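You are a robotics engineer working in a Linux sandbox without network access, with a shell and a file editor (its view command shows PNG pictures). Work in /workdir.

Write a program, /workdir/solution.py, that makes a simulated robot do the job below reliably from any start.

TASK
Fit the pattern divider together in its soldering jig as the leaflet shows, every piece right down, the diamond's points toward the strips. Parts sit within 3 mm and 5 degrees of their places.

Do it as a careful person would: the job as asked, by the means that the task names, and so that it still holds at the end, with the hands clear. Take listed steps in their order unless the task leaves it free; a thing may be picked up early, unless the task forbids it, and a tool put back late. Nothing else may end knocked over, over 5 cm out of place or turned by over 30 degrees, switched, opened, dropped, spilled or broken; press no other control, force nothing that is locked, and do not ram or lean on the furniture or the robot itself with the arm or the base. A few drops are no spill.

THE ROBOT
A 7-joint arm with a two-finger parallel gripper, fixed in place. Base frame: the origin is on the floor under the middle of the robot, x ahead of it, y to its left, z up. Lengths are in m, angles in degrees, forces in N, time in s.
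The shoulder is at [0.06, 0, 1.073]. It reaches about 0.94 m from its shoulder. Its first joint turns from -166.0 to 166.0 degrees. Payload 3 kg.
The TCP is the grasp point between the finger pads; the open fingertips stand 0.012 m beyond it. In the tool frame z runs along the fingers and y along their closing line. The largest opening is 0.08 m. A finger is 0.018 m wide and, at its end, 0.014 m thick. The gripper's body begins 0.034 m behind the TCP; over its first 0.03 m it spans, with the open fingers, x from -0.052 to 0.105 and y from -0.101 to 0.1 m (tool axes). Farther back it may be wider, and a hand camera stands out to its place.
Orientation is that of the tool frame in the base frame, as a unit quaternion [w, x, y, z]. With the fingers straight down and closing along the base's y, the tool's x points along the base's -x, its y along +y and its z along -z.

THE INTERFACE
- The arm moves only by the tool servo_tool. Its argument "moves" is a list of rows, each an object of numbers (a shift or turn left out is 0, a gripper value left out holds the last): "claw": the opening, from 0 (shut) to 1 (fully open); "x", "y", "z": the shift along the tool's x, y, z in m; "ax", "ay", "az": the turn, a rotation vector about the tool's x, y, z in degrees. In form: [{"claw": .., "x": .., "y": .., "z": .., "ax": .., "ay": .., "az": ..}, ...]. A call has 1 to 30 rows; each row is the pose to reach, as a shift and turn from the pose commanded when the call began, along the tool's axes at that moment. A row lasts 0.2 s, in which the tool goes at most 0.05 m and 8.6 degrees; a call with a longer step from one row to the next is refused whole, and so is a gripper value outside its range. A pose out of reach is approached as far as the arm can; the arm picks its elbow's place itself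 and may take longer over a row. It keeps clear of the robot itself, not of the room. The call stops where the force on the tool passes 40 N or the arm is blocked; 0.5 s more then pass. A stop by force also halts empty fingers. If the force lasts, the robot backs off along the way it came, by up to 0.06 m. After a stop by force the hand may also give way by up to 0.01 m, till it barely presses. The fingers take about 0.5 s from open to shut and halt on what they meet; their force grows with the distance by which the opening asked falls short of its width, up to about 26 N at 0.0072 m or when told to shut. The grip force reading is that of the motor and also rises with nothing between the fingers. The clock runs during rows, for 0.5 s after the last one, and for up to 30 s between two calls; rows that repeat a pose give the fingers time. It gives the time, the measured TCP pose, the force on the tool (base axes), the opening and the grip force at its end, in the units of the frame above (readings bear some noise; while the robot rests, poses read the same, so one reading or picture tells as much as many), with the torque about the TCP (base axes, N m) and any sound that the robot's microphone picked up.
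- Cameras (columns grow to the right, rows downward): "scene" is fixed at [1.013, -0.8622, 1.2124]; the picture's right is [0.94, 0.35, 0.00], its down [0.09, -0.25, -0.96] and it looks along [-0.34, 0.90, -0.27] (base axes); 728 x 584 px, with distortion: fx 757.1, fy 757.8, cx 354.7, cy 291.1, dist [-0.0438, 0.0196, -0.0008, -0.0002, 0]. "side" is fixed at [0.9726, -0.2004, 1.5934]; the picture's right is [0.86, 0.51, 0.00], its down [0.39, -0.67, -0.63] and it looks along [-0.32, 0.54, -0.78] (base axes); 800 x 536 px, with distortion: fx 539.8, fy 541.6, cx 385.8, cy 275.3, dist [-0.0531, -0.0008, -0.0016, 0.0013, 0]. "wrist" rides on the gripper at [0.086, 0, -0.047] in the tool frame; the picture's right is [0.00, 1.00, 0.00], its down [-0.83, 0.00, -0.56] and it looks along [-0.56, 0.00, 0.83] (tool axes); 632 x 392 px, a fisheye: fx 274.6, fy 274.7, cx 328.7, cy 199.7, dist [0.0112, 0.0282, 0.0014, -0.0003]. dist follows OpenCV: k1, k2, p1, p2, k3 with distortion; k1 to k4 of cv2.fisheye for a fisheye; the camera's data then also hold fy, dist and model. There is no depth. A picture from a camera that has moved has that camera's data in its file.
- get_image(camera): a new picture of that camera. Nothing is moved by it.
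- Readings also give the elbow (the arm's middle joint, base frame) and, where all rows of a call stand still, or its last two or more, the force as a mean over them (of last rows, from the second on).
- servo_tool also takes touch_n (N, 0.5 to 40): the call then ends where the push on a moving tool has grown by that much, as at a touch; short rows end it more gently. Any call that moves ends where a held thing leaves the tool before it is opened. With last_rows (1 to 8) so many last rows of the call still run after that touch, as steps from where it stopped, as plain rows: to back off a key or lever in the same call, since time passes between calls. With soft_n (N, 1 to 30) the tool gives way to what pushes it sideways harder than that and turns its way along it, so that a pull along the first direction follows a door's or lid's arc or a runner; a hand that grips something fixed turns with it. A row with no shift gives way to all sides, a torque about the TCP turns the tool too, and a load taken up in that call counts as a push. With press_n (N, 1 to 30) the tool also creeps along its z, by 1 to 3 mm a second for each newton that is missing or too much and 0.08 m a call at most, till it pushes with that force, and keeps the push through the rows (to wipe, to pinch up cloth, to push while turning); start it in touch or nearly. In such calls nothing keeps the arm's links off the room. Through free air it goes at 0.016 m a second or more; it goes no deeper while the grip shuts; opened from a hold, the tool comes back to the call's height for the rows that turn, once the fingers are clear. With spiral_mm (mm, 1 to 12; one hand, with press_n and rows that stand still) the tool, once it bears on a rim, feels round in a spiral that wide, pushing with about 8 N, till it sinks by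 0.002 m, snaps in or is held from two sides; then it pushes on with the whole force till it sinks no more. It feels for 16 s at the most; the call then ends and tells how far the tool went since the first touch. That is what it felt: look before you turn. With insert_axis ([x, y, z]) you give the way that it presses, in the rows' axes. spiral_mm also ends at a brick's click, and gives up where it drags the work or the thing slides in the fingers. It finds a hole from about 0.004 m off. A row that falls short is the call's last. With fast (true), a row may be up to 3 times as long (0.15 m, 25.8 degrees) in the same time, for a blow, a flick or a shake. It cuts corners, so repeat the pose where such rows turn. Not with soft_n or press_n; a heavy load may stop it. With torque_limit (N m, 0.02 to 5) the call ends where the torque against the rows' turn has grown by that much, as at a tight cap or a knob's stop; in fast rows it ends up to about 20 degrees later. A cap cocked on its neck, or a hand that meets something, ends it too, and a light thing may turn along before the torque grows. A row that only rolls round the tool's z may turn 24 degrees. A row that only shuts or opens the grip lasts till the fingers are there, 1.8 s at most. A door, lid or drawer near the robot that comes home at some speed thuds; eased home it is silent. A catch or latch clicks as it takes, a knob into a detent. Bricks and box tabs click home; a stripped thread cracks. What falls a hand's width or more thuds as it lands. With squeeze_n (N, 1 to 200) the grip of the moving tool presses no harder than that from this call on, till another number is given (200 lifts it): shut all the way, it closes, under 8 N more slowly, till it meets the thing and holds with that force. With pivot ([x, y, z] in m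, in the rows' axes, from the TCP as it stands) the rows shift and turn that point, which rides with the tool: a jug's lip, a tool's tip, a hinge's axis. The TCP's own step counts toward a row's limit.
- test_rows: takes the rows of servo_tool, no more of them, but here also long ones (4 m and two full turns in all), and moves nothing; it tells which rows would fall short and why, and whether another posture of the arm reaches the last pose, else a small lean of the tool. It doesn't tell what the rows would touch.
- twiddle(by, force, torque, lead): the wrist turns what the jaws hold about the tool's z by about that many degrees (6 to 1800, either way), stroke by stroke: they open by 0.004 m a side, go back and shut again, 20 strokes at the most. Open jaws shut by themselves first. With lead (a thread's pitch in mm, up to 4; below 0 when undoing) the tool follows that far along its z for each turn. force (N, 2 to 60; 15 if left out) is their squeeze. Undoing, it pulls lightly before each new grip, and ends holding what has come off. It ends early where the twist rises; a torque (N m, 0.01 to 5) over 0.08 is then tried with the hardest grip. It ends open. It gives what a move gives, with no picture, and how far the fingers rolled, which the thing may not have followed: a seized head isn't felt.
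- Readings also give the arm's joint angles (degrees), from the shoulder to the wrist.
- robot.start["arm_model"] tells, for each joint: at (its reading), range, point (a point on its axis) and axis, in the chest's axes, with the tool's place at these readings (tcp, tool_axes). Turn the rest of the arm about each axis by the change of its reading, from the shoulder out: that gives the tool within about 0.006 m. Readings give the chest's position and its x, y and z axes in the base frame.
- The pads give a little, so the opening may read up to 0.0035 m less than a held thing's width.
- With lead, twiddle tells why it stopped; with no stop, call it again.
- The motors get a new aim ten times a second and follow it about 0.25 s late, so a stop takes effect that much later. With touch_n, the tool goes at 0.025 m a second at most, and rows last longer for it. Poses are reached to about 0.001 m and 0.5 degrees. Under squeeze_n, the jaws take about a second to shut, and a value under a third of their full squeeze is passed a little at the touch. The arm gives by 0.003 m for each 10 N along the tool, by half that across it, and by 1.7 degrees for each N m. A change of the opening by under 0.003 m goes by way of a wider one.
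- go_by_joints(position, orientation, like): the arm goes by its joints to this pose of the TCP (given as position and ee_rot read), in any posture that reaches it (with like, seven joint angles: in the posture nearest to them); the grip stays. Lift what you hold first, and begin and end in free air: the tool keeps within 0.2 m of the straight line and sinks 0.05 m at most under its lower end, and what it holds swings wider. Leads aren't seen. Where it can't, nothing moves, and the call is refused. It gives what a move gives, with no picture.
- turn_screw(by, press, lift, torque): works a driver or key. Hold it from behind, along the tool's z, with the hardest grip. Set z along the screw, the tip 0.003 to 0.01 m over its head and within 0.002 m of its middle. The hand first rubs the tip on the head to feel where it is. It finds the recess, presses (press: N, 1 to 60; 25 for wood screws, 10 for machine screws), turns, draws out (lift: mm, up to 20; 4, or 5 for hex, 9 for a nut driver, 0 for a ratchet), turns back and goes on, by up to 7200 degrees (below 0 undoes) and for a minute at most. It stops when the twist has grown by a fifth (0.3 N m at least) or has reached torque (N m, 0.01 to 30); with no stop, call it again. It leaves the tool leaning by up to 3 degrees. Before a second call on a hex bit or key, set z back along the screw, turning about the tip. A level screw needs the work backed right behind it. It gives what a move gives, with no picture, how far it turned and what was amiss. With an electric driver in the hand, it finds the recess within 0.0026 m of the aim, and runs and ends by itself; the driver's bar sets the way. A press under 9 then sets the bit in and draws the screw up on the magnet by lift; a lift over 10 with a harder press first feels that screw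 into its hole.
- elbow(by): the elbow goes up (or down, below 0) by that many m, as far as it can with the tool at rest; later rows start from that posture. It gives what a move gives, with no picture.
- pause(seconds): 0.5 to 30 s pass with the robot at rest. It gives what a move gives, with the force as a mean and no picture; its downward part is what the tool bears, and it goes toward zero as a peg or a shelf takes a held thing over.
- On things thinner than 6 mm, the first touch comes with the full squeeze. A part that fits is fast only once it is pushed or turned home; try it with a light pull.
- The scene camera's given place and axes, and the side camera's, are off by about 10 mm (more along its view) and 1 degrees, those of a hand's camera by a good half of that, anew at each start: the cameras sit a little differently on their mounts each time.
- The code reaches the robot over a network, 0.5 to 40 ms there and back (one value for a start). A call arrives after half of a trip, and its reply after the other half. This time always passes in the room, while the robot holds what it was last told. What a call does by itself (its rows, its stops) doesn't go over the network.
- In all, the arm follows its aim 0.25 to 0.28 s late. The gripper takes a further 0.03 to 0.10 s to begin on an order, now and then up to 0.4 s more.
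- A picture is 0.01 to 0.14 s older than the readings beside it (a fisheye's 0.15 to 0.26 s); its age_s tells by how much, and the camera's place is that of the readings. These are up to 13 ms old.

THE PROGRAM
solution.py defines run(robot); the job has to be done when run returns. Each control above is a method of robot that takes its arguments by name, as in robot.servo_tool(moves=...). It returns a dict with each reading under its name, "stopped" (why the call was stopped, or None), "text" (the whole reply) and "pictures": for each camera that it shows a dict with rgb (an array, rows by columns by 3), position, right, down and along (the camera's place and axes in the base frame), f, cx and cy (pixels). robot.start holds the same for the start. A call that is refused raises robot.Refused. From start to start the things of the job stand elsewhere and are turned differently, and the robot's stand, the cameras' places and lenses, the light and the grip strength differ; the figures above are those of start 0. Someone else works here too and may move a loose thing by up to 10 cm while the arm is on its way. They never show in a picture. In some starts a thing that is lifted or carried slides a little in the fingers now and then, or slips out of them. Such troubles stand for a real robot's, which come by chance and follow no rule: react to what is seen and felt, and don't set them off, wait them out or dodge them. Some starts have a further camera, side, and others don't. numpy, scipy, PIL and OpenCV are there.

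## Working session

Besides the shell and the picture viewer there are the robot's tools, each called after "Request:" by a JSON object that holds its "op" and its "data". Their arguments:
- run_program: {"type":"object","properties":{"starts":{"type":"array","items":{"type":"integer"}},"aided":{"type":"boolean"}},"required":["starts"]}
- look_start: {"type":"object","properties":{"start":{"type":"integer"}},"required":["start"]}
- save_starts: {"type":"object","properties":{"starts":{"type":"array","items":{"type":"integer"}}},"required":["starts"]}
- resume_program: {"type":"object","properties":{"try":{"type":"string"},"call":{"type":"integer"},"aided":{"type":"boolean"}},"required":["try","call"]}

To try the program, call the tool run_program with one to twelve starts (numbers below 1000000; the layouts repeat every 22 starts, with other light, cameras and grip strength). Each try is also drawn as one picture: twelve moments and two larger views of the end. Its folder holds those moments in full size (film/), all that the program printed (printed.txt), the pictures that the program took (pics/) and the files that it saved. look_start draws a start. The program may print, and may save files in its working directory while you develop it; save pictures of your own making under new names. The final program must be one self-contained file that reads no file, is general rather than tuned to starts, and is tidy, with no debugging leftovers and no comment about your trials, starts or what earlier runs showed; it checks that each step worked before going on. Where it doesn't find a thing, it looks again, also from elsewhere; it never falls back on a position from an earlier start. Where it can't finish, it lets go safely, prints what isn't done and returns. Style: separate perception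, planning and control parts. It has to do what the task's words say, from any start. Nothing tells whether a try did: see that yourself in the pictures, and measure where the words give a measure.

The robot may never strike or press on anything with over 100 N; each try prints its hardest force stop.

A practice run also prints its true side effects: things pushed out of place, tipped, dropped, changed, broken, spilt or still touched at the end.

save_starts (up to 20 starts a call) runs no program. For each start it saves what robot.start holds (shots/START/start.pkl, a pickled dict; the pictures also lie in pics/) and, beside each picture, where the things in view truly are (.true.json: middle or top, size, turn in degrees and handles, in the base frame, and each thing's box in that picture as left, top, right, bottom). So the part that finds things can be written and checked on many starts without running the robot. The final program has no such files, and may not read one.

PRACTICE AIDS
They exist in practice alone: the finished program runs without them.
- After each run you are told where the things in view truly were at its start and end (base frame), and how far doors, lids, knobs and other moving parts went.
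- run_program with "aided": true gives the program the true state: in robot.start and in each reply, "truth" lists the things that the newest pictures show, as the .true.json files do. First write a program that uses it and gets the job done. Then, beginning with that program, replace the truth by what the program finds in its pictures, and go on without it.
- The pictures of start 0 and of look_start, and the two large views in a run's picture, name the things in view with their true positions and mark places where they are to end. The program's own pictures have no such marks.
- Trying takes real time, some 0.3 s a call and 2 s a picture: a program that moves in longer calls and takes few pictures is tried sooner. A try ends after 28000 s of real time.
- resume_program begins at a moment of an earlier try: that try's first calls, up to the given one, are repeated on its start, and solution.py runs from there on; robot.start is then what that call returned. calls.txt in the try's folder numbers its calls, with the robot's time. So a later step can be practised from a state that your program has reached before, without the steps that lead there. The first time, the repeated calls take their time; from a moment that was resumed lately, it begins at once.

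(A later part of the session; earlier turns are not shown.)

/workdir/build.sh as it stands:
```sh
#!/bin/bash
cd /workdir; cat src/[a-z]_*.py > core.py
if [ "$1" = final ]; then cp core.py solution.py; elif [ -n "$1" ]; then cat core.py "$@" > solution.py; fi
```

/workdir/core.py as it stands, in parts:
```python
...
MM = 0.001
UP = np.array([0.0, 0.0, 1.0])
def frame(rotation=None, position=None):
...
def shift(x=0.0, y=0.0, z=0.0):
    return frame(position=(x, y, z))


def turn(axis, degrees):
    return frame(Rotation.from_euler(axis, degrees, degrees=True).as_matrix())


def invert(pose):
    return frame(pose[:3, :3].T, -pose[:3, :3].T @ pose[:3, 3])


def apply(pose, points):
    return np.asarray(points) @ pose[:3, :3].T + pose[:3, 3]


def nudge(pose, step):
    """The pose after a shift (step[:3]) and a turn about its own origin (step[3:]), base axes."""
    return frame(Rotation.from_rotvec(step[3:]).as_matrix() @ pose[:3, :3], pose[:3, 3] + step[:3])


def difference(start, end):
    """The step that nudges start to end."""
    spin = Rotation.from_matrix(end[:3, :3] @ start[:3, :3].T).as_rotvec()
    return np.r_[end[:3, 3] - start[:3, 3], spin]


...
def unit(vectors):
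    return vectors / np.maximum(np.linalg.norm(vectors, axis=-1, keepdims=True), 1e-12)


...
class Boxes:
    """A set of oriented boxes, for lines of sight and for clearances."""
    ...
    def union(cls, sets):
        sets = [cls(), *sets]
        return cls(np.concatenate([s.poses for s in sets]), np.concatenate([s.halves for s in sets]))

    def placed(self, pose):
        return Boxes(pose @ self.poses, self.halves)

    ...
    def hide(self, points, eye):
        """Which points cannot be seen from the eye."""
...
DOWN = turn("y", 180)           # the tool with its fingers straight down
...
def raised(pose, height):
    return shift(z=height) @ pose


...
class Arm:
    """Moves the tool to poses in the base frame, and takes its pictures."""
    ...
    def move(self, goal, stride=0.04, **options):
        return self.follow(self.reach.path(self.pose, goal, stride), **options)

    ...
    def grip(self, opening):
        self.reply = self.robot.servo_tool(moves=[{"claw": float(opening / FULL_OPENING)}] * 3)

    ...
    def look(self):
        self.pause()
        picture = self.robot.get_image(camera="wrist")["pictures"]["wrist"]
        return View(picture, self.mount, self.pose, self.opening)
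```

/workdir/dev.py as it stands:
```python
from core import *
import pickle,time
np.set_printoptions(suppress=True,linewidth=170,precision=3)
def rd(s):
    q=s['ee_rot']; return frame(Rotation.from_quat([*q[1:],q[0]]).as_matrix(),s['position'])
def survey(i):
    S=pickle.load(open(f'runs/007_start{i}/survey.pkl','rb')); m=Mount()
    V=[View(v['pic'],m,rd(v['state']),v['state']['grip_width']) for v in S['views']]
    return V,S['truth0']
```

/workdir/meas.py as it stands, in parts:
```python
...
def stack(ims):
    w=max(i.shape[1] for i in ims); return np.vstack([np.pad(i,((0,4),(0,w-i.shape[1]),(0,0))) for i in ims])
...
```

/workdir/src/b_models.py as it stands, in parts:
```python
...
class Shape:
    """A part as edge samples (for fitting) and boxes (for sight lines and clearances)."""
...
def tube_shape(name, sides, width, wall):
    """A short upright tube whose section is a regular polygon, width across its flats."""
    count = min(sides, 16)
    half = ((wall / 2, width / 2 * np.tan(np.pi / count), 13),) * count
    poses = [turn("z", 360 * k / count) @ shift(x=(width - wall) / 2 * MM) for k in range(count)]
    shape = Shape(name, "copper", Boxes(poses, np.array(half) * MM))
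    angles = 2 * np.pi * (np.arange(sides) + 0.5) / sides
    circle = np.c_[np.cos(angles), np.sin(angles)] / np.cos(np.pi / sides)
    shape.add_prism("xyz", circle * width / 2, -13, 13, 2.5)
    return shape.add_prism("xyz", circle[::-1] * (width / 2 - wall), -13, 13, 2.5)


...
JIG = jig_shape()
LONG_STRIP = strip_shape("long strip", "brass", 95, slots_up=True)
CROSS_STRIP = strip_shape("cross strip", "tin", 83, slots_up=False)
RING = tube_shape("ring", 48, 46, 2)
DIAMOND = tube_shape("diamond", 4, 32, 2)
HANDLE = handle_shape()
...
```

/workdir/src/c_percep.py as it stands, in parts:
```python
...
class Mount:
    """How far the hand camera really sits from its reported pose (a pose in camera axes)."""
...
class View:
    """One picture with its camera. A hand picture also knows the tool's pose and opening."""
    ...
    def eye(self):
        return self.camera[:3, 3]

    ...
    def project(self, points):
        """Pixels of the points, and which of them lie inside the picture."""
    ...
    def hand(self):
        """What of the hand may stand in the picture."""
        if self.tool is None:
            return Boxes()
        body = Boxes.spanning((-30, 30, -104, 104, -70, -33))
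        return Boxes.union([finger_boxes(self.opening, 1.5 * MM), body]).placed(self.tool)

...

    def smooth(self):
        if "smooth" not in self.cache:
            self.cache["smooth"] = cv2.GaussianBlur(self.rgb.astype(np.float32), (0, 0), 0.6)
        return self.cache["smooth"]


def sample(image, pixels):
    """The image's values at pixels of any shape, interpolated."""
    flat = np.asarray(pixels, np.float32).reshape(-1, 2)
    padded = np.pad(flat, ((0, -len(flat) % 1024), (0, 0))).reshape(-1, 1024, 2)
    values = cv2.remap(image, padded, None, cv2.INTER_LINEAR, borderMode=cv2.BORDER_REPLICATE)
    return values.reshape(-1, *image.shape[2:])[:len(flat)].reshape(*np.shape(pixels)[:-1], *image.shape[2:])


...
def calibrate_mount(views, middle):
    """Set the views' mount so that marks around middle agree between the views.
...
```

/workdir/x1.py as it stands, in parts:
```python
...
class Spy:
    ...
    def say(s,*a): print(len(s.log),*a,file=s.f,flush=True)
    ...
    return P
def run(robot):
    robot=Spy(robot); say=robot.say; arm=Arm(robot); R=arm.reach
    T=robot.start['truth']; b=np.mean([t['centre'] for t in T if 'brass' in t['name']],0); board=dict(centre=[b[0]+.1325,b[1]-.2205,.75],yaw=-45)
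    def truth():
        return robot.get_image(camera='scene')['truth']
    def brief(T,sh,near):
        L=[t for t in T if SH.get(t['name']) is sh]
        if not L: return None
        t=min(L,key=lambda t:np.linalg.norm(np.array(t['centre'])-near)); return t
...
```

```bash
cd /workdir && python - <<'E'
s=open('src/c_percep.py').read()
s=s.replace('''    def smooth(self):
        if "smooth" not in self.cache:
            self.cache["smooth"] = cv2.GaussianBlur(self.rgb.astype(np.float32), (0, 0), 0.6)
        return self.cache["smooth"]
''','''    def tone(self):
        """The picture in logarithms, so that contrasts do not depend on the light."""
        if "tone" not in self.cache:
            self.cache["tone"] = np.log(cv2.GaussianBlur(self.rgb.astype(np.float32), (0, 0), 0.5) + 20)
        return self.cache["tone"]
''')
open('src/c_percep.py','w').write(s)
s=open('src/b_models.py').read()
s=s.replace('''    count = min(sides, 16)
    half = ((wall / 2, width / 2 * np.tan(np.pi / count), 13),) * count
    poses = [turn("z", 360 * k / count) @ shift(x=(width - wall) / 2 * MM) for k in range(count)]
''','''    count = min(sides, 16)
    apothem = width / 2 * np.cos(np.pi / count) / np.cos(np.pi / sides)
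    half = ((wall / 2, apothem * np.tan(np.pi / count), 13),) * count
    poses = [turn("z", 360 * k / count) @ shift(x=(apothem - wall / 2) * MM) for k in range(count)]
''').replace('''    shape = Shape(name, "copper", Boxes(poses, np.array(half) * MM))
''','''    shape = Shape(name, "copper", Boxes(poses, np.array(half) * MM))
''')
open('src/b_models.py','w').write(s)
E
cat > src/d1_fit.py <<'E'


FREE = np.array([1.0, 1.0, 1.0, 10.0, 10.0, 10.0])     # how far a fit may stray: shifts, then turns
LEVEL = np.array([1.0, 1.0, 1.0, 1e-5, 1e-5, 10.0])


@dataclass
class Fit:
    pose: np.ndarray
    score: float        # the share of the visible edges that the pictures confirm
    seen: float         # the length of the visible edges, in pixels


def visible_edges(edges, pose, view, blockers):
    """The edge samples that show in a view: indices, pixels, pixel normals, slopes and weights.

    A slope tells how many pixels the sample moves along its normal for a step of the part.
    """
    points = apply(pose, edges[:, 0])
    facing = np.einsum("nij,nj->ni", edges[:, 2:], unit(apply(invert(pose), view.eye) - edges[:, 0]))
    outline = facing[:, 0] * facing[:, 1] < 0
    crease = (facing.min(1) > 0) & (np.sum(edges[:, 2] * edges[:, 3], 1) < 0.8)
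    pixels, inside = view.project(points)
    index = np.flatnonzero((outline | crease) & inside)
    index = index[~blockers.hide(points[index], view.eye)]
    pixels = pixels[index]
    moved = view.project(points[index, None] + 0.1 * MM * pose[:3, :3].T)[0]
    flow = (moved - pixels[:, None]) / (0.1 * MM)
    along = np.einsum("ni,nij->nj", edges[index, 1], flow)
    normals = unit(along)[:, ::-1] * (1, -1)
    slopes = np.einsum("nij,nj->ni", flow, normals)
    weights = np.minimum(np.linalg.norm(along, axis=1) * 2.5 * MM, 5) * np.where(outline[index], 1.0, 0.5)
    return index, pixels, normals, np.c_[slopes, np.cross(edges[index, 0], slopes)], weights


def edge_peaks(view, pixels, normals, reach, count=4):
    """Offsets and strengths (0 to 1) of the picture's edges across each sample."""
    offsets = np.arange(-reach - 1, reach + 1.1, 0.5)
    spots = pixels[:, None] + offsets[:, None] * normals[:, None]
    side = 1.2 * normals[:, None, ::-1] * (1, -1)
    profile = sum(sample(view.tone(), spots + k * side) for k in (-1, 0, 1)) / 3
    steep = np.linalg.norm(profile[:, 2:] - profile[:, :-2], axis=2)
    before, here, after = steep[:, :-2], steep[:, 1:-1], steep[:, 2:]
    peak = (here >= before) & (here > after)
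    places = offsets[2:-2] + peak * 0.25 * (before - after) / np.minimum(before - 2 * here + after, -1e-6)
    strengths = peak * here ** 2 / (here ** 2 + 0.06 ** 2)
    best = np.argsort(-strengths, axis=1)[:, :count]
    return np.take_along_axis(places, best, 1), np.take_along_axis(strengths, best, 1)


def fit_edges(shape, pose, views, others=None, slack=FREE, reaches=(8, 3), thin=1):
    """Move a shape from its supposed pose until its edges lie on those of the pictures."""
    prior, edges = pose, shape.edges[::thin]
    for reach in reaches:
        rows = []
        for view in views:
            blockers = Boxes.union([shape.boxes.placed(pose), view.hand(), others or Boxes()])
            _, pixels, normals, slopes, weights = visible_edges(edges, pose, view, blockers)
            if len(pixels):
                rows.append((slopes, weights * thin, *edge_peaks(view, pixels, normals, reach)))
        if not rows:
            return Fit(pose, 0.0, 0.0)
        slopes, weights, places, strengths = map(np.concatenate, zip(*rows))
        strayed, step = difference(np.eye(4), invert(prior) @ pose), np.zeros(6)
        damping = np.repeat((1 / 0.02, 1 / 0.5), 3) ** 2
        for spread in np.geomspace(reach / 2.2, max(reach / 6, 0.6), 10):
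            claims = strengths * np.exp(-0.5 * ((places - (slopes @ step)[:, None]) / spread) ** 2)
            claims *= (weights / (claims.sum(1) + 0.15) / (30 * spread ** 2))[:, None]
            normal = slopes.T * claims.sum(1) @ slopes + np.diag(slack ** -2.0 + damping)
            step = np.linalg.solve(normal, slopes.T @ np.sum(claims * places, 1) - strayed / slack ** 2)
        pose = pose @ nudge(np.eye(4), step)
    hits = np.max(strengths * np.exp(-0.5 * ((places - (slopes @ step)[:, None]) / 0.8) ** 2), axis=1)
    return Fit(pose, hits @ weights / weights.sum(), weights.sum())
E
sed -i 's/src\/\[a-z\]_\*.py/src\/[a-z]*_*.py/' build.sh && ./build.sh && cat >> dev.py <<'E'
SH={'soldering jig':JIG,'long brass strip':LONG_STRIP,'tinned cross strip':CROSS_STRIP,'copper ring':RING,'copper diamond':DIAMOND,'bridge handle':HANDLE}
def tpose(t,board=None):
    sh=SH[t['name']]; P=shift(*t['centre'])@turn('z',t['yaw']+(90 if sh is HANDLE else 0))
    if sh is JIG: P=P@shift(z=-0.016)
    if board is None: return P
    B=shift(*board['centre'])@turn('z',board['yaw'])
    if sh is HANDLE and 1<t['tilt']<6:
        e=[np.abs(apply(invert(B)@P,(s*.075,0,0))[:2])-(.37,.16) for s in(1,-1)]
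        P=P@turn('y',t['tilt']*(1 if e[0].max()>e[1].max() else -1))
    if 45>t['tilt']>5 and sh in(RING,DIAMOND):
        l=apply(invert(B),P[:3,3])
        out=B[:3,0]*np.sign(l[0]) if abs(l[0])-.37>abs(l[1])-.16 else B[:3,1]*np.sign(l[1])
        P=nudge(P,np.r_[0,0,0,np.cross(UP,out)*np.radians(t['tilt'])])
    return P
def boardof(T):
    b=np.mean([t['centre'] for t in T if 'brass' in t['name']],0); return dict(centre=[b[0]+.1325,b[1]-.2205,.75],yaw=-45)
CAM=frame(np.array([[0,-.8264,-.5631],[1,0,0],[0,-.5631,.8264]]),(.0858,0,-.0474))
def load(path):
    L=pickle.load(open(path+'/log.pkl','rb')); m=Mount(); V=[]
    for i,(lab,n,k,o) in enumerate(L):
        if n=='get_image' and 'wrist' in o['pictures']:
            v=View(o['pictures']['wrist'],m,None,L[i-1][3]['grip_width']); v.tool=v.reported@invert(CAM); v.label=lab; v.i=i+1; v.truth=o.get('truth'); V.append(v)
    return V
def draw(view,items,scale=3,others=None,crop=True,gamma=.8):
    im=cv2.resize((255*(view.rgb[...,::-1]/255.)**gamma).astype('u1'),None,fx=scale,fy=scale,interpolation=cv2.INTER_CUBIC); A=[]
    for sh,P in items:
        bl=Boxes.union([sh.boxes.placed(P),view.hand(),others or Boxes()])
        _,px,nr,_,w=visible_edges(sh.edges,P,view,bl); A.append(px)
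        for p in px: cv2.circle(im,tuple(np.round(((p+.5)*scale-.5)*8).astype(int).tolist()),6,(0,255,0),-1,cv2.LINE_AA,3)
    A=np.concatenate(A) if A else []
    if crop and len(A):
        a=np.maximum(A.min(0)-12,0).astype(int)*scale; b=(A.max(0)+12).astype(int)*scale; im=im[a[1]:b[1],a[0]:b[0]]
    return im
def sheet(ims,path='v/a.png',W=1900):
    rows=[[]]
    for i in ims:
        if sum(j.shape[1]+4 for j in rows[-1])+i.shape[1]>W and rows[-1]: rows.append([])
        rows[-1].append(i[:,:W])
    out=[]
    for r in rows:
        h=max(i.shape[0] for i in r); x=np.hstack([np.pad(i,((0,h+4-i.shape[0]),(0,4),(0,0))) for i in r]); out.append(x)
    w=max(o.shape[1] for o in out); cv2.imwrite(path,np.vstack([np.pad(o,((0,0),(0,w-o.shape[1]),(0,0))) for o in out]))
def dd(A,B):
    d=difference(np.eye(4),invert(A)@B); return np.r_[d[:3]*1000,np.degrees(d[3:])]
E
cat > t4.py <<'E'
from dev import *
np.set_printoptions(precision=2)
L=pickle.load(open('runs/005_start0/log.pkl','rb')); m=Mount(); V=[]
for r in L[:16]:
    v=View(r['pictures']['wrist'],m,None,.08); v.tool=v.reported@invert(CAM); V.append(v)
pts,med=calibrate_mount(V,np.array([.614,.395,.76])); print(med,dd(np.eye(4),m.error))
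L=pickle.load(open('runs/003_start0/log.pkl','rb'))
for r in L[11:13]:
    v=View(r['pictures']['wrist'],m,None,.08); v.tool=v.reported@invert(CAM); V.append(v)
_,T=survey(0); B=boardof(T); items=[(SH[t['name']],tpose(t,B)) for t in T if t['name'] in SH]
out=[]
for k,(sh,P) in enumerate(items):
    oth=Boxes.union([s.boxes.placed(p) for j,(s,p) in enumerate(items) if j!=k])
    t=time.time(); f=fit_edges(sh,P,V,oth,LEVEL if sh is JIG else FREE); print(sh.name,dd(P,f.pose),round(f.score,2),round(f.seen),round(time.time()-t,2)); out.append((sh,f.pose))
pickle.dump((V,[(s.name,p) for s,p in out]),open('s0.pkl','wb'))
sheet([draw(V[15],[out[-1]]),draw(V[16],[out[-1]]),draw(V[17],[out[-1]]),draw(V[14],[out[-3]]),draw(V[13],[out[-2]]),draw(V[11],[out[10]]),draw(V[12],[out[2]])])
E
python t4.py
```

```text
0.14448938546328766 [-1.99  1.66  2.6   0.    0.09 -0.38]
jig [-0.36  1.05  0.3  -0.    0.   -0.18] 0.7 22006 0.3
long strip [ 0.07 -0.62 -0.28  3.77  0.04 -0.05] 0.71 3917 0.1
cross strip [-0.57 -0.74  0.49  0.32  0.01  0.  ] 0.7 4791 0.09
ring [ -1.75  -2.85  -1.15   1.06   0.29 -13.19] 0.74 370 0.05
long strip [ 0.12 -0.58  0.59  0.75 -0.37 -0.1 ] 0.69 4700 0.1
cross strip [-0.55 -0.35  0.48 -0.16  0.09 -0.05] 0.67 3925 0.08
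ring [-0.6  -1.15 -0.43  0.88  0.33  0.01] 0.68 1027 0.04
long strip [ 0.15 -1.43  0.53  0.69 -0.2  -0.03] 0.69 5093 0.07
cross strip [-0.43 -0.86 -1.99 -0.6  -0.19  0.15] 0.63 4086 0.07
ring [-0.91  0.09  0.44  0.07 -0.84  0.45] 0.7 2256 0.05
long strip [ 0.13 -0.97  0.69  0.61 -0.11  0.01] 0.66 5130 0.07
cross strip [-1.12 -0.12 -0.41 -1.06  0.01 -0.18] 0.7 3645 0.07
ring [  0.01   0.44  -0.01   0.07   0.13 -22.84] 0.76 1900 0.04
diamond [ 0.53 -0.02 -0.03  0.28  0.22  0.16] 0.72 2878 0.04
handle [ 1.07  0.46  0.25  0.96  0.59 -0.43] 0.61 3962 0.09
```

View /workdir/v/a.png

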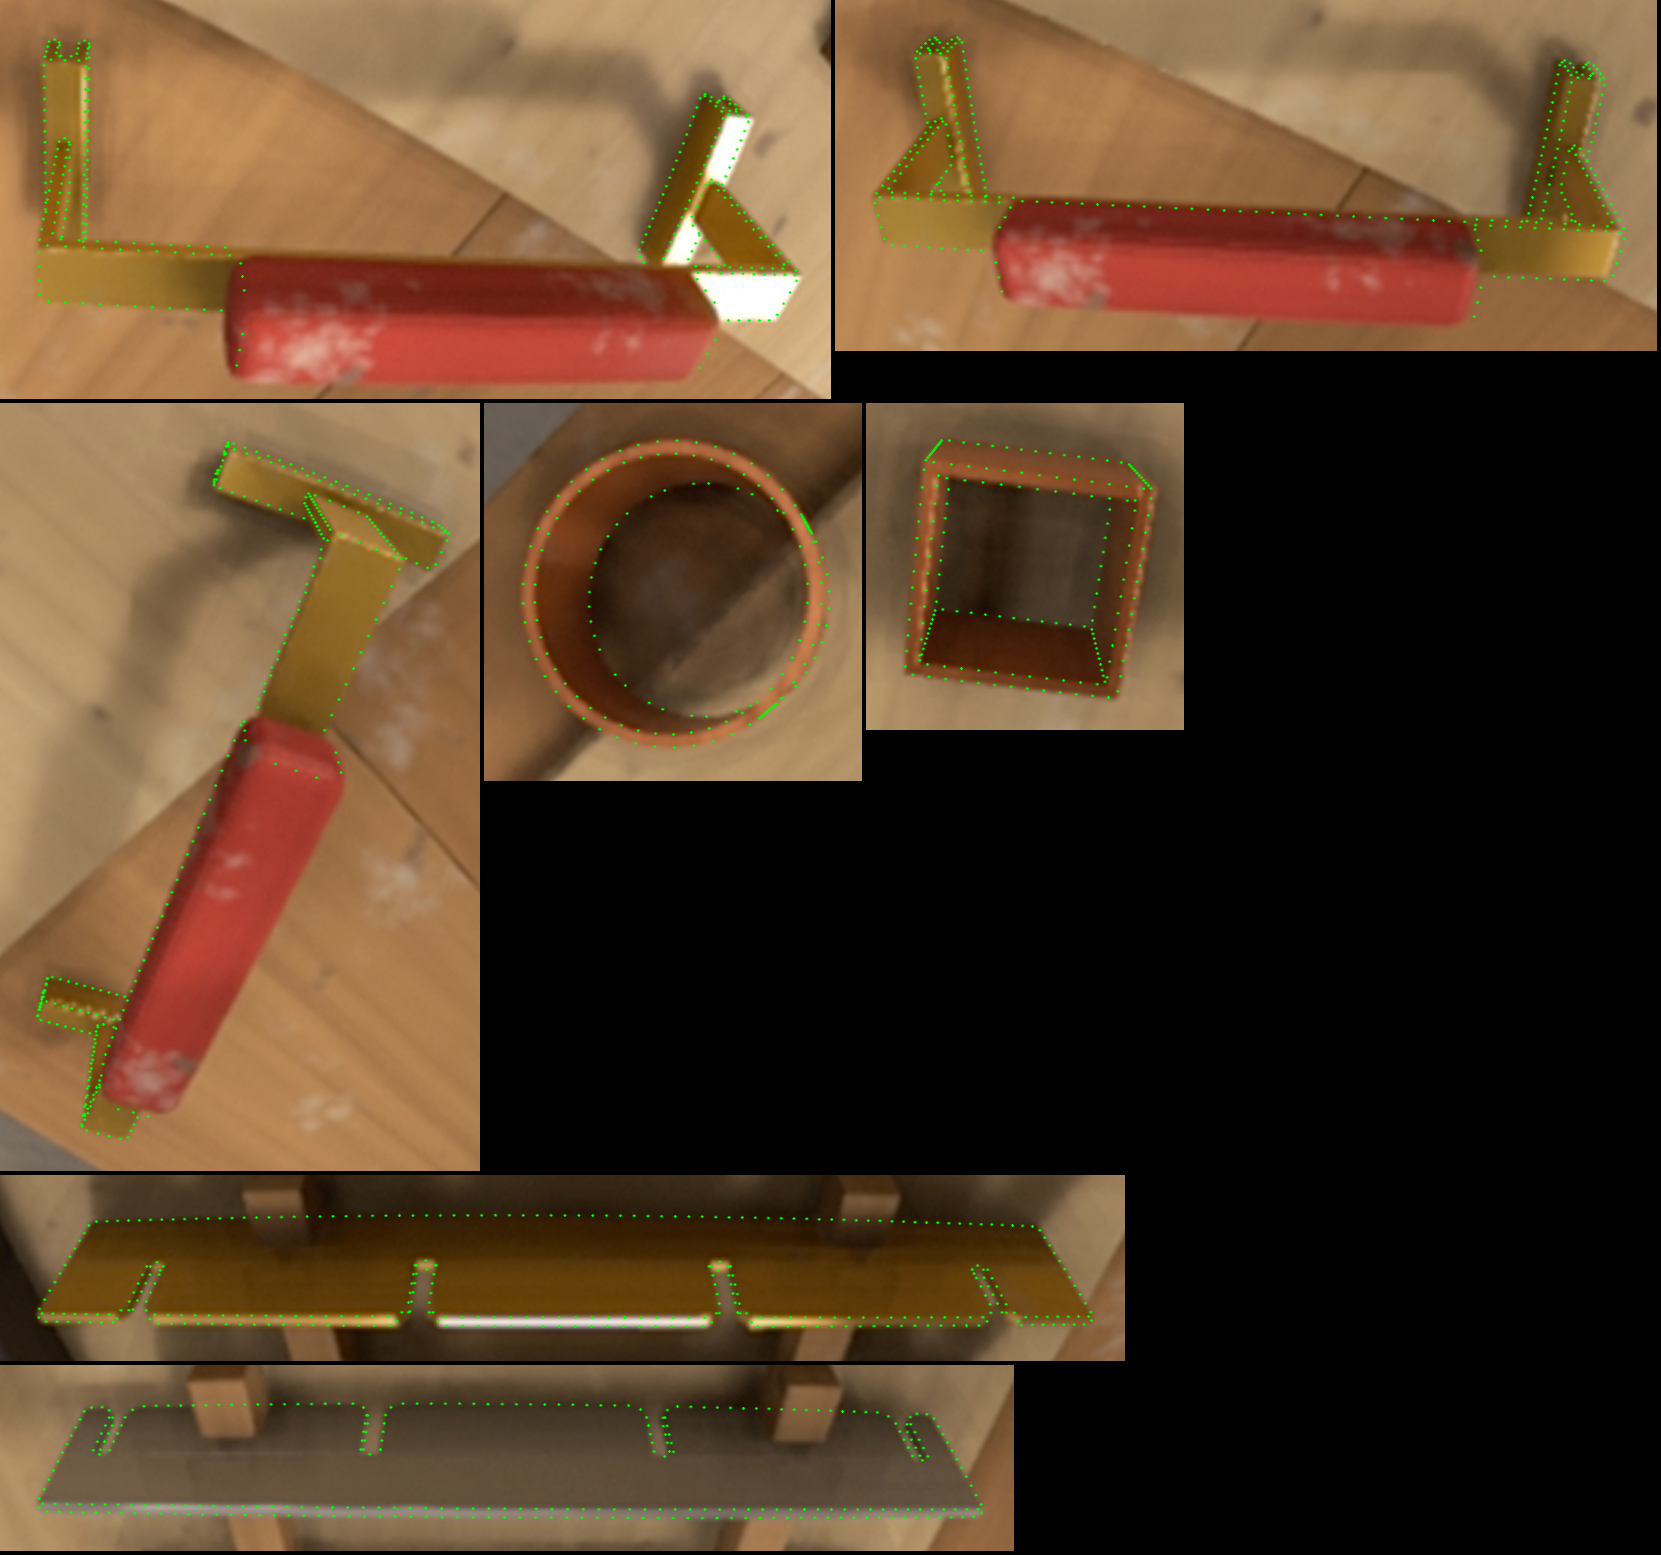

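```bash
cd /workdir && cat >> dev.py <<'E'
def ortho(view,P,ur,vr,s=8,gamma=.8):
    u,v=np.meshgrid(np.arange(ur[0],ur[1],1/s),np.arange(vr[0],vr[1],1/s))
    px,ins=view.project(apply(P,np.stack([u,v,0*u],-1)*MM))
    im=cv2.remap(view.rgb,px.astype('f4'),None,cv2.INTER_CUBIC)*ins[...,None]
    im=np.ascontiguousarray((255*(im[...,::-1]/255.)**gamma).astype('u1'))
    for k in range(-400,400):
        if s<4 and k%10: continue
        x=int((k-ur[0])*s); cv2.line(im,(x,0),(x,10 if k%5==0 else 4),(0,255,0),1)
        if k%(10 if s>=4 else 50)==0: cv2.putText(im,str(k),(x-10,24),0,0.4,(0,255,255),1)
        y=int((k-vr[0])*s); cv2.line(im,(0,y),(10 if k%5==0 else 4,y),(0,255,0),1)
        if k%(10 if s>=4 else 50)==0: cv2.putText(im,str(k),(12,y+4),0,0.4,(0,255,255),1)
    return im
E
cat > t5.py <<'E'
from dev import *
np.set_printoptions(precision=2)
V=load('runs/010_start4'); T=V[0].truth
print([(k,v.label) for k,v in enumerate(V[:20])])
S=[v for v in V if v.label in('find','overview')]
pts,med=calibrate_mount([S[0]]+S[1::2][:14:1]+[v for v in V if v.label=='release'][::3],np.array([.6,.35,.76])); print(med,dd(np.eye(4),V[0].mount.error))
F=[v for v in V if v.label=='find']; Pre=[v for v in V if v.label=='pre']
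t=min([t for t in T if 'brass' in t['name']],key=lambda t:t['centre'][0]); P=fit_edges(LONG_STRIP,tpose(t),[F[0],Pre[0],S[0]],slack=LEVEL).pose; print(P[:3,3])
t=min([t for t in T if 'tinned' in t['name']],key=lambda t:t['centre'][0]); Q=fit_edges(CROSS_STRIP,tpose(t),[F[4],Pre[4],S[0]],slack=LEVEL).pose; print(Q[:3,3])
sheet([ortho(F[1],P@shift(z=-.003),(35,70),(-25,70)),ortho(F[3],P@shift(z=-.003),(35,70),(-25,150),5),ortho(Pre[1],P@shift(z=-.003),(35,70),(-25,70)),ortho(Pre[1],P@shift(z=-.003),(-70,-35),(-25,70)),ortho(F[5],Q@shift(z=-.003),(35,70),(-70,25)),ortho(Pre[5],Q@shift(z=-.003),(-70,-35),(-70,25))])
E
python t5.py
```

```text
[(0, 'overview'), (1, 'find'), (2, 'pre'), (3, 'grip'), (4, 'lift'), (5, 'hover'), (6, 'low'), (7, 'insert'), (8, 'release'), (9, 'overview'), (10, 'find'), (11, 'pre'), (12, 'grip'), (13, 'lift'), (14, 'hover'), (15, 'low'), (16, 'insert'), (17, 'release'), (18, 'overview'), (19, 'find')]
0.1646843715672049 [ 2.77 -1.6  -8.25  0.05 -0.31 -0.17]
[0.42 0.52 0.76]
[0.75 0.28 0.76]
```

View /workdir/v/a.png

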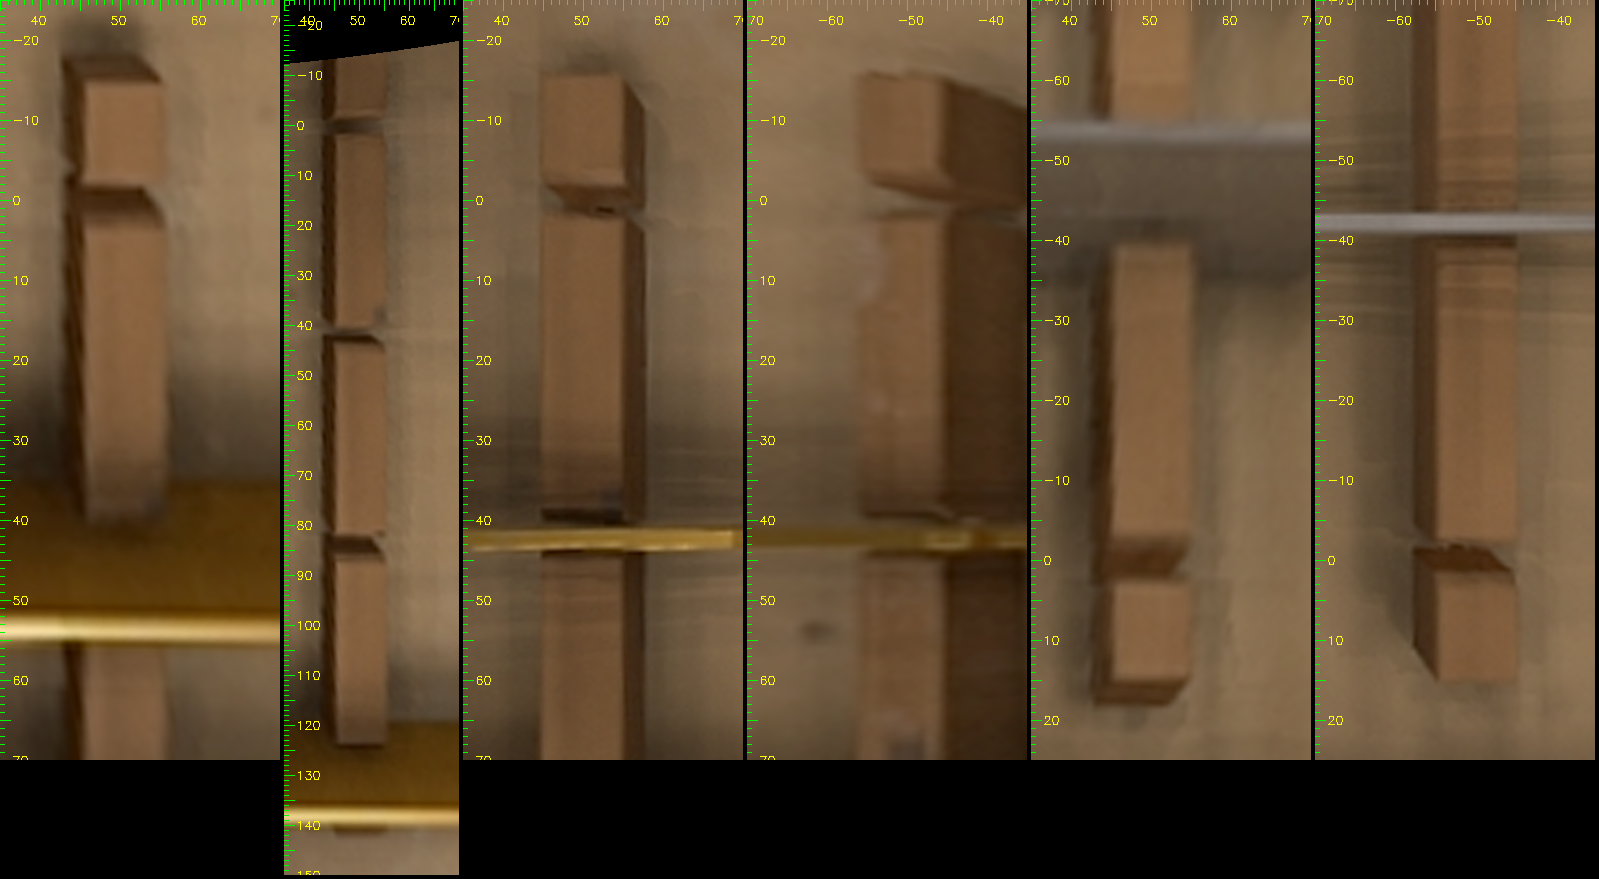

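```bash
cd /workdir && python - <<'E'
s=open('x1.py').read()
open('xh.py','w').write(s[:s.index('def run(robot)')])
E
cat > x3.py <<'E'
def run(robot):
    robot=Spy(robot); say=robot.say; arm=Arm(robot); R=arm.reach
    T=robot.start['truth']; t=min([t for t in T if 'brass' in t['name']],key=lambda t:t['centre'][0]); P=tpose(t,None)
    def travel(goal,**k):
        top=max(0.86,goal[2,3]); p=arm.pose
        if p[2,3]<0.855: arm.move(raised(p,0.86-p[2,3]))
        return arm.move(raised(goal,top-goal[2,3]),**k) or arm.move(goal,stride=.02,rest=1)
    E=P@shift(0,-.015,-.013)
    def st(label):
        robot.label=label; arm.look(); T=robot.log[-1][3]['truth']
        u=min([t for t in T if 'brass' in t['name']],key=lambda t:np.linalg.norm(t['centre']-arm.pose[:3,3]))
        say(label,'tip',apply(invert(E),arm.pose[:3,3])*1000-[0,0,12],'strip',apply(invert(E),u['centre'])*1000,u['tilt'],u['yaw'],'w',arm.opening,arm.reply['gripper_force'],arm.force,arm.reply['stopped']); return u
    try:
        tool=P@shift(z=.012)@DOWN
        travel(raised(tool,.03),opening=.018); arm.move(tool,stride=.006); arm.grip(0); arm.move(raised(tool,.02),stride=.01)
        put=E@shift(0,-.05,.03)@DOWN@turn('x',14)
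        arm.move(raised(put,.015)); arm.move(put,stride=.005); arm.grip(.07); arm.move(raised(put,.05)); u=st('flat')
        for rep,(sq,y0,y1) in enumerate([(2,-6,3),(4,-6,3),(1,-8,2)]):
            tool=shift(*u['centre'][:2],.749+.012)@turn('z',u['yaw'])@DOWN
            if (tool[:3,0]@P[:3,0])>0: tool=tool@turn('z',180)
            arm.move(raised(tool,.02),opening=.042); arm.move(raised(tool,.006),stride=.005); arm.move(raised(tool,-.003),stride=.001,touch_n=3); st('touch')
            arm.reply=robot.servo_tool(moves=[{'claw':0}]*3,squeeze_n=200,press_n=2); st('shut')
            arm.move(raised(arm.pose,.02),stride=.005); st('lifted')
            def at(y,z): return E@shift(0,y*MM,(z+12)*MM)@DOWN
            arm.move(at(y0,20),stride=.01); arm.move(at(y0,8),stride=.001,touch_n=2); st('on rails')
            arm.reply=robot.servo_tool(moves=[{'claw':0}]*3,squeeze_n=sq); st('light')
            arm.move(at(y0,5),stride=.001); st('down1')
            arm.move(at(y0,1),stride=.001); st('down2')
            for y in np.linspace(y0,y1,4)[1:]:
                arm.move(at(y,1),stride=.001); st('in')
            arm.move(at(-2,1),stride=.001); st('back')
            arm.reply=robot.servo_tool(moves=[{'claw':0}]*3,squeeze_n=200); st('squeeze')
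            arm.move(raised(arm.pose,.02),stride=.01); st('up')
            put=E@shift(0,-.05,.03)@DOWN@turn('x',14)
            arm.move(raised(put,.015)); arm.move(put,stride=.005); arm.grip(.07); arm.move(raised(put,.05)); u=st('flat')
    finally:
        pickle.dump(robot.log,open('log.pkl','wb'))
E
./build.sh xh.py x3.py && python -c "import solution"
```

```text
(no output)
```

Request:
{"op": "run_program", "data": {"starts": [0], "aided": true}}

```text
start 0: the program ran to its end; ended at 158 s after 155 calls; force stops 2, the hardest at 44 N; side effects: none; picture: runs/011_start0/film.png
truly, at the start (base frame, m): soldering jig middle [0.614, 0.395, 0.765], turned 136.0 degrees; long brass strip middle [0.548, 0.647, 0.762], turned -45.0 degrees; tinned cross strip middle [0.788, 0.315, 0.762], turned 45.0 degrees; copper ring middle [0.277, 0.505, 0.76], turned -54.0 degrees; long brass strip middle [0.518, 0.617, 0.762], turned -45.0 degrees; tinned cross strip middle [0.818, 0.285, 0.762], turned 45.0 degrees; copper ring middle [0.337, 0.43, 0.758], turned -25.0 degrees; long brass strip middle [0.489, 0.588, 0.762], turned -45.0 degrees; tinned cross strip middle [0.848, 0.255, 0.762], turned 45.0 degrees; copper ring middle [0.409, 0.352, 0.757], turned 54.0 degrees; long brass strip middle [0.459, 0.558, 0.762], turned -45.0 degrees; tinned cross strip middle [0.878, 0.226, 0.762], turned 45.0 degrees; copper ring middle [0.596, 0.183, 0.76], turned -167.0 degrees; copper diamond middle [0.742, 0.141, 0.762], turned -37.0 degrees; bridge handle middle [0.85, 0.064, 0.776], turned 162.0 degrees; divider board middle [0.636, 0.382, 0.75], turned -45.0 degrees
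truly, at the end (base frame, m): soldering jig middle [0.614, 0.395, 0.765], turned 136.0 degrees; long brass strip middle [0.549, 0.648, 0.762], turned -45.0 degrees; tinned cross strip middle [0.789, 0.315, 0.762], turned 45.0 degrees; copper ring middle [0.277, 0.505, 0.76], turned -54.0 degrees; long brass strip middle [0.519, 0.618, 0.762], turned -45.0 degrees; tinned cross strip middle [0.819, 0.285, 0.762], turned 45.0 degrees; copper ring middle [0.337, 0.43, 0.758], turned -25.0 degrees; long brass strip middle [0.49, 0.588, 0.762], turned -45.0 degrees; tinned cross strip middle [0.848, 0.255, 0.762], turned 45.0 degrees; copper ring middle [0.409, 0.352, 0.757], turned 54.0 degrees; long brass strip middle [0.437, 0.537, 0.75], turned -45.0 degrees; tinned cross strip middle [0.878, 0.226, 0.762], turned 45.0 degrees; copper ring middle [0.596, 0.183, 0.76], turned -167.0 degrees; copper diamond middle [0.743, 0.142, 0.762], turned -37.0 degrees; bridge handle middle [0.851, 0.064, 0.776], turned 162.0 degrees; divider board middle [0.637, 0.382, 0.75], turned -45.0 degrees
```

```bash
cd /workdir && cut -c1-190 runs/011_start0/log.txt; cat > t6.py <<'E'
from dev import *
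import sys
V=load(sys.argv[1]); a,b=int(sys.argv[2]),int(sys.argv[3]); ims=[]
for v in V[a:b]:
    im=np.ascontiguousarray(cv2.resize(v.rgb[:,130:530,::-1],None,fx=.94,fy=.94)); cv2.putText(im,f'{v.i} {v.label}',(5,20),0,.6,(0,255,0),2); ims.append(im)
sheet(ims)
E
python t6.py runs/011_start0 0 15
```

```text
11 flat tip [  1.  -50.2  67.7] strip [  1.4 -44.4   1. ] 90 -45.0 w 0.0695 0.0 [-0.1 -0.1 -0. ] None
16 touch tip [  0.8 -43.5   0.3] strip [  1.4 -44.4   1. ] 90 -45.0 w 0.0418 0.1 [0.2 0.  0. ] None
19 shut tip [  0.7 -43.4   0.3] strip [  1.4 -43.    1. ] 90 -45.0 w 0.0252 25.9 [-0.4 -0.3  2.4] None
22 lifted tip [ -0.1 -43.5  17.8] strip [  0. -43.  19.] 90 -45.0 w 0.0252 25.7 [-0.   0.1 -0.6] None
26 on rails tip [ 1.1 -5.  11.1] strip [ 1.4 -4.8 12. ] 90 -45.0 w 0.0252 26.3 [-0.3 -0.3 -0.1] None
29 light tip [ 1.1 -5.  11.1] strip [ 1.4 -4.8 12. ] 90 -45.0 w 0.026 3.1 [-0.1 -0.3 -0.1] None
32 down1 tip [-0.7 -6.2  6.8] strip [  0.7 -11.2   7. ] 61 -45.0 w 0.0141 3.2 [-0.6  0.3  1.9] None
35 down2 tip [-0.6 -5.8  6.4] strip [  0.7 -11.2   7. ] 63 -45.0 w 0.0141 2.6 [-3.4 -1.3 12.1] None
38 in tip [-0.3 -1.8  6.7] strip [ 0.7 -9.7  7. ] 61 -45.0 w 0.0193 4.4 [-5.6 -5.3 24.3] None
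41 in tip [-0.4  0.7  6.5] strip [ 0.7 -9.7  7. ] 61 -45.0 w 0.0243 2.2 [-5.4 -2.6 31.6] None
44 in tip [-0.1  2.7  8. ] strip [-0.  -7.6  7. ] 59 -45.0 w 0.0223 1.5 [-2.8 -3.4  7.4] None
47 back tip [-0.3 -0.3  7.7] strip [-0.  -7.6  7. ] 59 -45.0 w 0.0169 2.2 [-3.8 -3.  20.8] None
50 squeeze tip [-0.1 -1.1  8.2] strip [-0.  -6.2  8. ] 57 -45.0 w 0.011 25.5 [-6.2 -6.  22.7] None
53 up tip [ 0.  -2.5 18.5] strip [ 0.7 -2.7 13. ] 0 -45.0 w 0.0016 26.0 [0.4 0.  0.5] None
59 flat tip [  0.1 -51.2  68. ] strip [  1.4 -45.8   1. ] 90 -45.0 w 0.0696 0.0 [-0.   0.1 -0. ] None
64 touch tip [  0.7 -45.7   0.3] strip [  1.4 -45.8   1. ] 90 -45.0 w 0.0416 0.1 [ 0.2 -0.1  0.3] None
67 shut tip [  0.7 -45.7   0.2] strip [  1.4 -45.8   1. ] 90 -45.0 w 0.0253 25.6 [-0.2 -0.3  2.5] None
70 lifted tip [ -0.1 -45.8  19.6] strip [ -0.  -45.8  20. ] 90 -45.0 w 0.0253 26.1 [-0.1 -0.1 -0.9] None
74 on rails tip [ 0.4 -5.2 11.1] strip [ 0.7 -5.5 12. ] 90 -45.0 w 0.0253 26.3 [-0.1  0.2  0.1] None
77 light tip [ 0.4 -5.2 11.1] strip [ 0.7 -5.5 12. ] 90 -45.0 w 0.0256 5.2 [ 0.2 -0.  -0.1] None
80 down1 tip [-1.3 -6.4  6. ] strip [ -0.7 -11.2   7. ] 64 -45.0 w 0.0176 0.1 [-0.1 -0.2  0.1] None
83 down2 tip [-1.1 -5.4  6.5] strip [-0.7 -9.7  7. ] 63 -45.0 w 0.0145 5.6 [-5.1 -1.  11.1] None
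86 in tip [-0.8 -3.7  6.5] strip [-0. -9.  7.] 62 -45.0 w 0.016 5.9 [-10.8  -5.2  24.2] None
89 in tip [-0.5  0.4  6.3] strip [-0. -9.  7.] 61 -45.0 w 0.0228 5.2 [-8.9 -6.4 32.9] None
92 in tip [-0.6  1.9  7.9] strip [-0.  -4.8  8. ] 54 -45.0 w 0.016 2.6 [-3.4 -3.6  8.1] None
95 back tip [-0.8  0.2  7.9] strip [-0.7 -4.1  8. ] 53 -45.0 w 0.0129 3.5 [-3.3 -3.2 18.7] None
98 squeeze tip [-0.8  0.2  8. ] strip [-0.7 -4.1  8. ] 53 -45.0 w 0.0121 26.0 [-3.2 -3.3 19.3] None
101 up tip [-0.2 -1.3 19.1] strip [-0.  -0.6 15. ] 1 -45.0 w 0.0016 25.8 [ 0.1  0.2 -0.8] None
107 flat tip [  0.3 -53.4  68.7] strip [ -0.7 -46.5   1. ] 90 -46.0 w 0.0704 0.1 [-0.2  0.1  0. ] None
112 touch tip [  0.3 -45.8   0.3] strip [ -0.7 -46.5   1. ] 90 -46.0 w 0.0423 0.1 [0.  0.1 0.3] None
115 shut tip [  0.1 -46.4   0.2] strip [ -0.7 -46.5   1. ] 90 -46.0 w 0.025 26.2 [-0.2 -0.3  2.4] None
118 lifted tip [  0.1 -46.4  19.8] strip [ -0.  -45.8  20. ] 90 -46.0 w 0.025 26.2 [-0.   0.  -0.7] None
122 on rails tip [ 0.1 -9.  11.2] strip [-0. -9. 12.] 90 -45.0 w 0.025 26.2 [ 0.1 -0.  -0.1] None
125 light tip [ 0.1 -9.  11.1] strip [-0. -9. 12.] 90 -45.0 w 0.026 2.3 [-0.2  0.1 -0.3] None
128 down1 tip [ 0.3 -7.1  7.1] strip [ -1.4 -14.7   1. ] 90 -44.0 w 0.0 18.8 [-0.1  0.1  0.4] None
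131 down2 tip [-0.4 -8.   2.5] strip [ -1.4 -14.7   1. ] 90 -44.0 w 0.0 18.5 [-0.3 -0.2  2.3] None
134 in tip [-0.1 -5.7  2.2] strip [ -0.7 -12.6   1. ] 90 -44.0 w 0.0 18.5 [-2.8 -2.1  7.5] None
137 in tip [ 0.1 -1.8  2.1] strip [ -1.4 -11.9   1. ] 90 -45.0 w 0.0 19.3 [-3.9 -4.7 10.8] None
140 in tip [-0.4  3.2  2. ] strip [ -1.4 -11.9   1. ] 90 -45.0 w 0.0 18.3 [-3.4 -4.3 11.4] None
143 back tip [0.4 0.9 2. ] strip [ -0.7 -14.    1. ] 90 -45.0 w 0.0 18.4 [ 1.7  3.  10.6] None
146 squeeze tip [0.4 0.9 1.9] strip [ -0.7 -14.    1. ] 90 -45.0 w 0.0 18.1 [ 1.9  2.6 10.9] None
149 up tip [ 0.7 -0.3 15.1] strip [ -0.7 -15.4   1. ] 90 -45.0 w 0.0 18.5 [ 0.  -0.3 -0.1] None
155 flat tip [ -0.1 -48.9  67.5] strip [ -0.7 -15.4   1. ] 90 -45.0 w 0.0701 0.1 [-0.1  0.1  0. ] None
```

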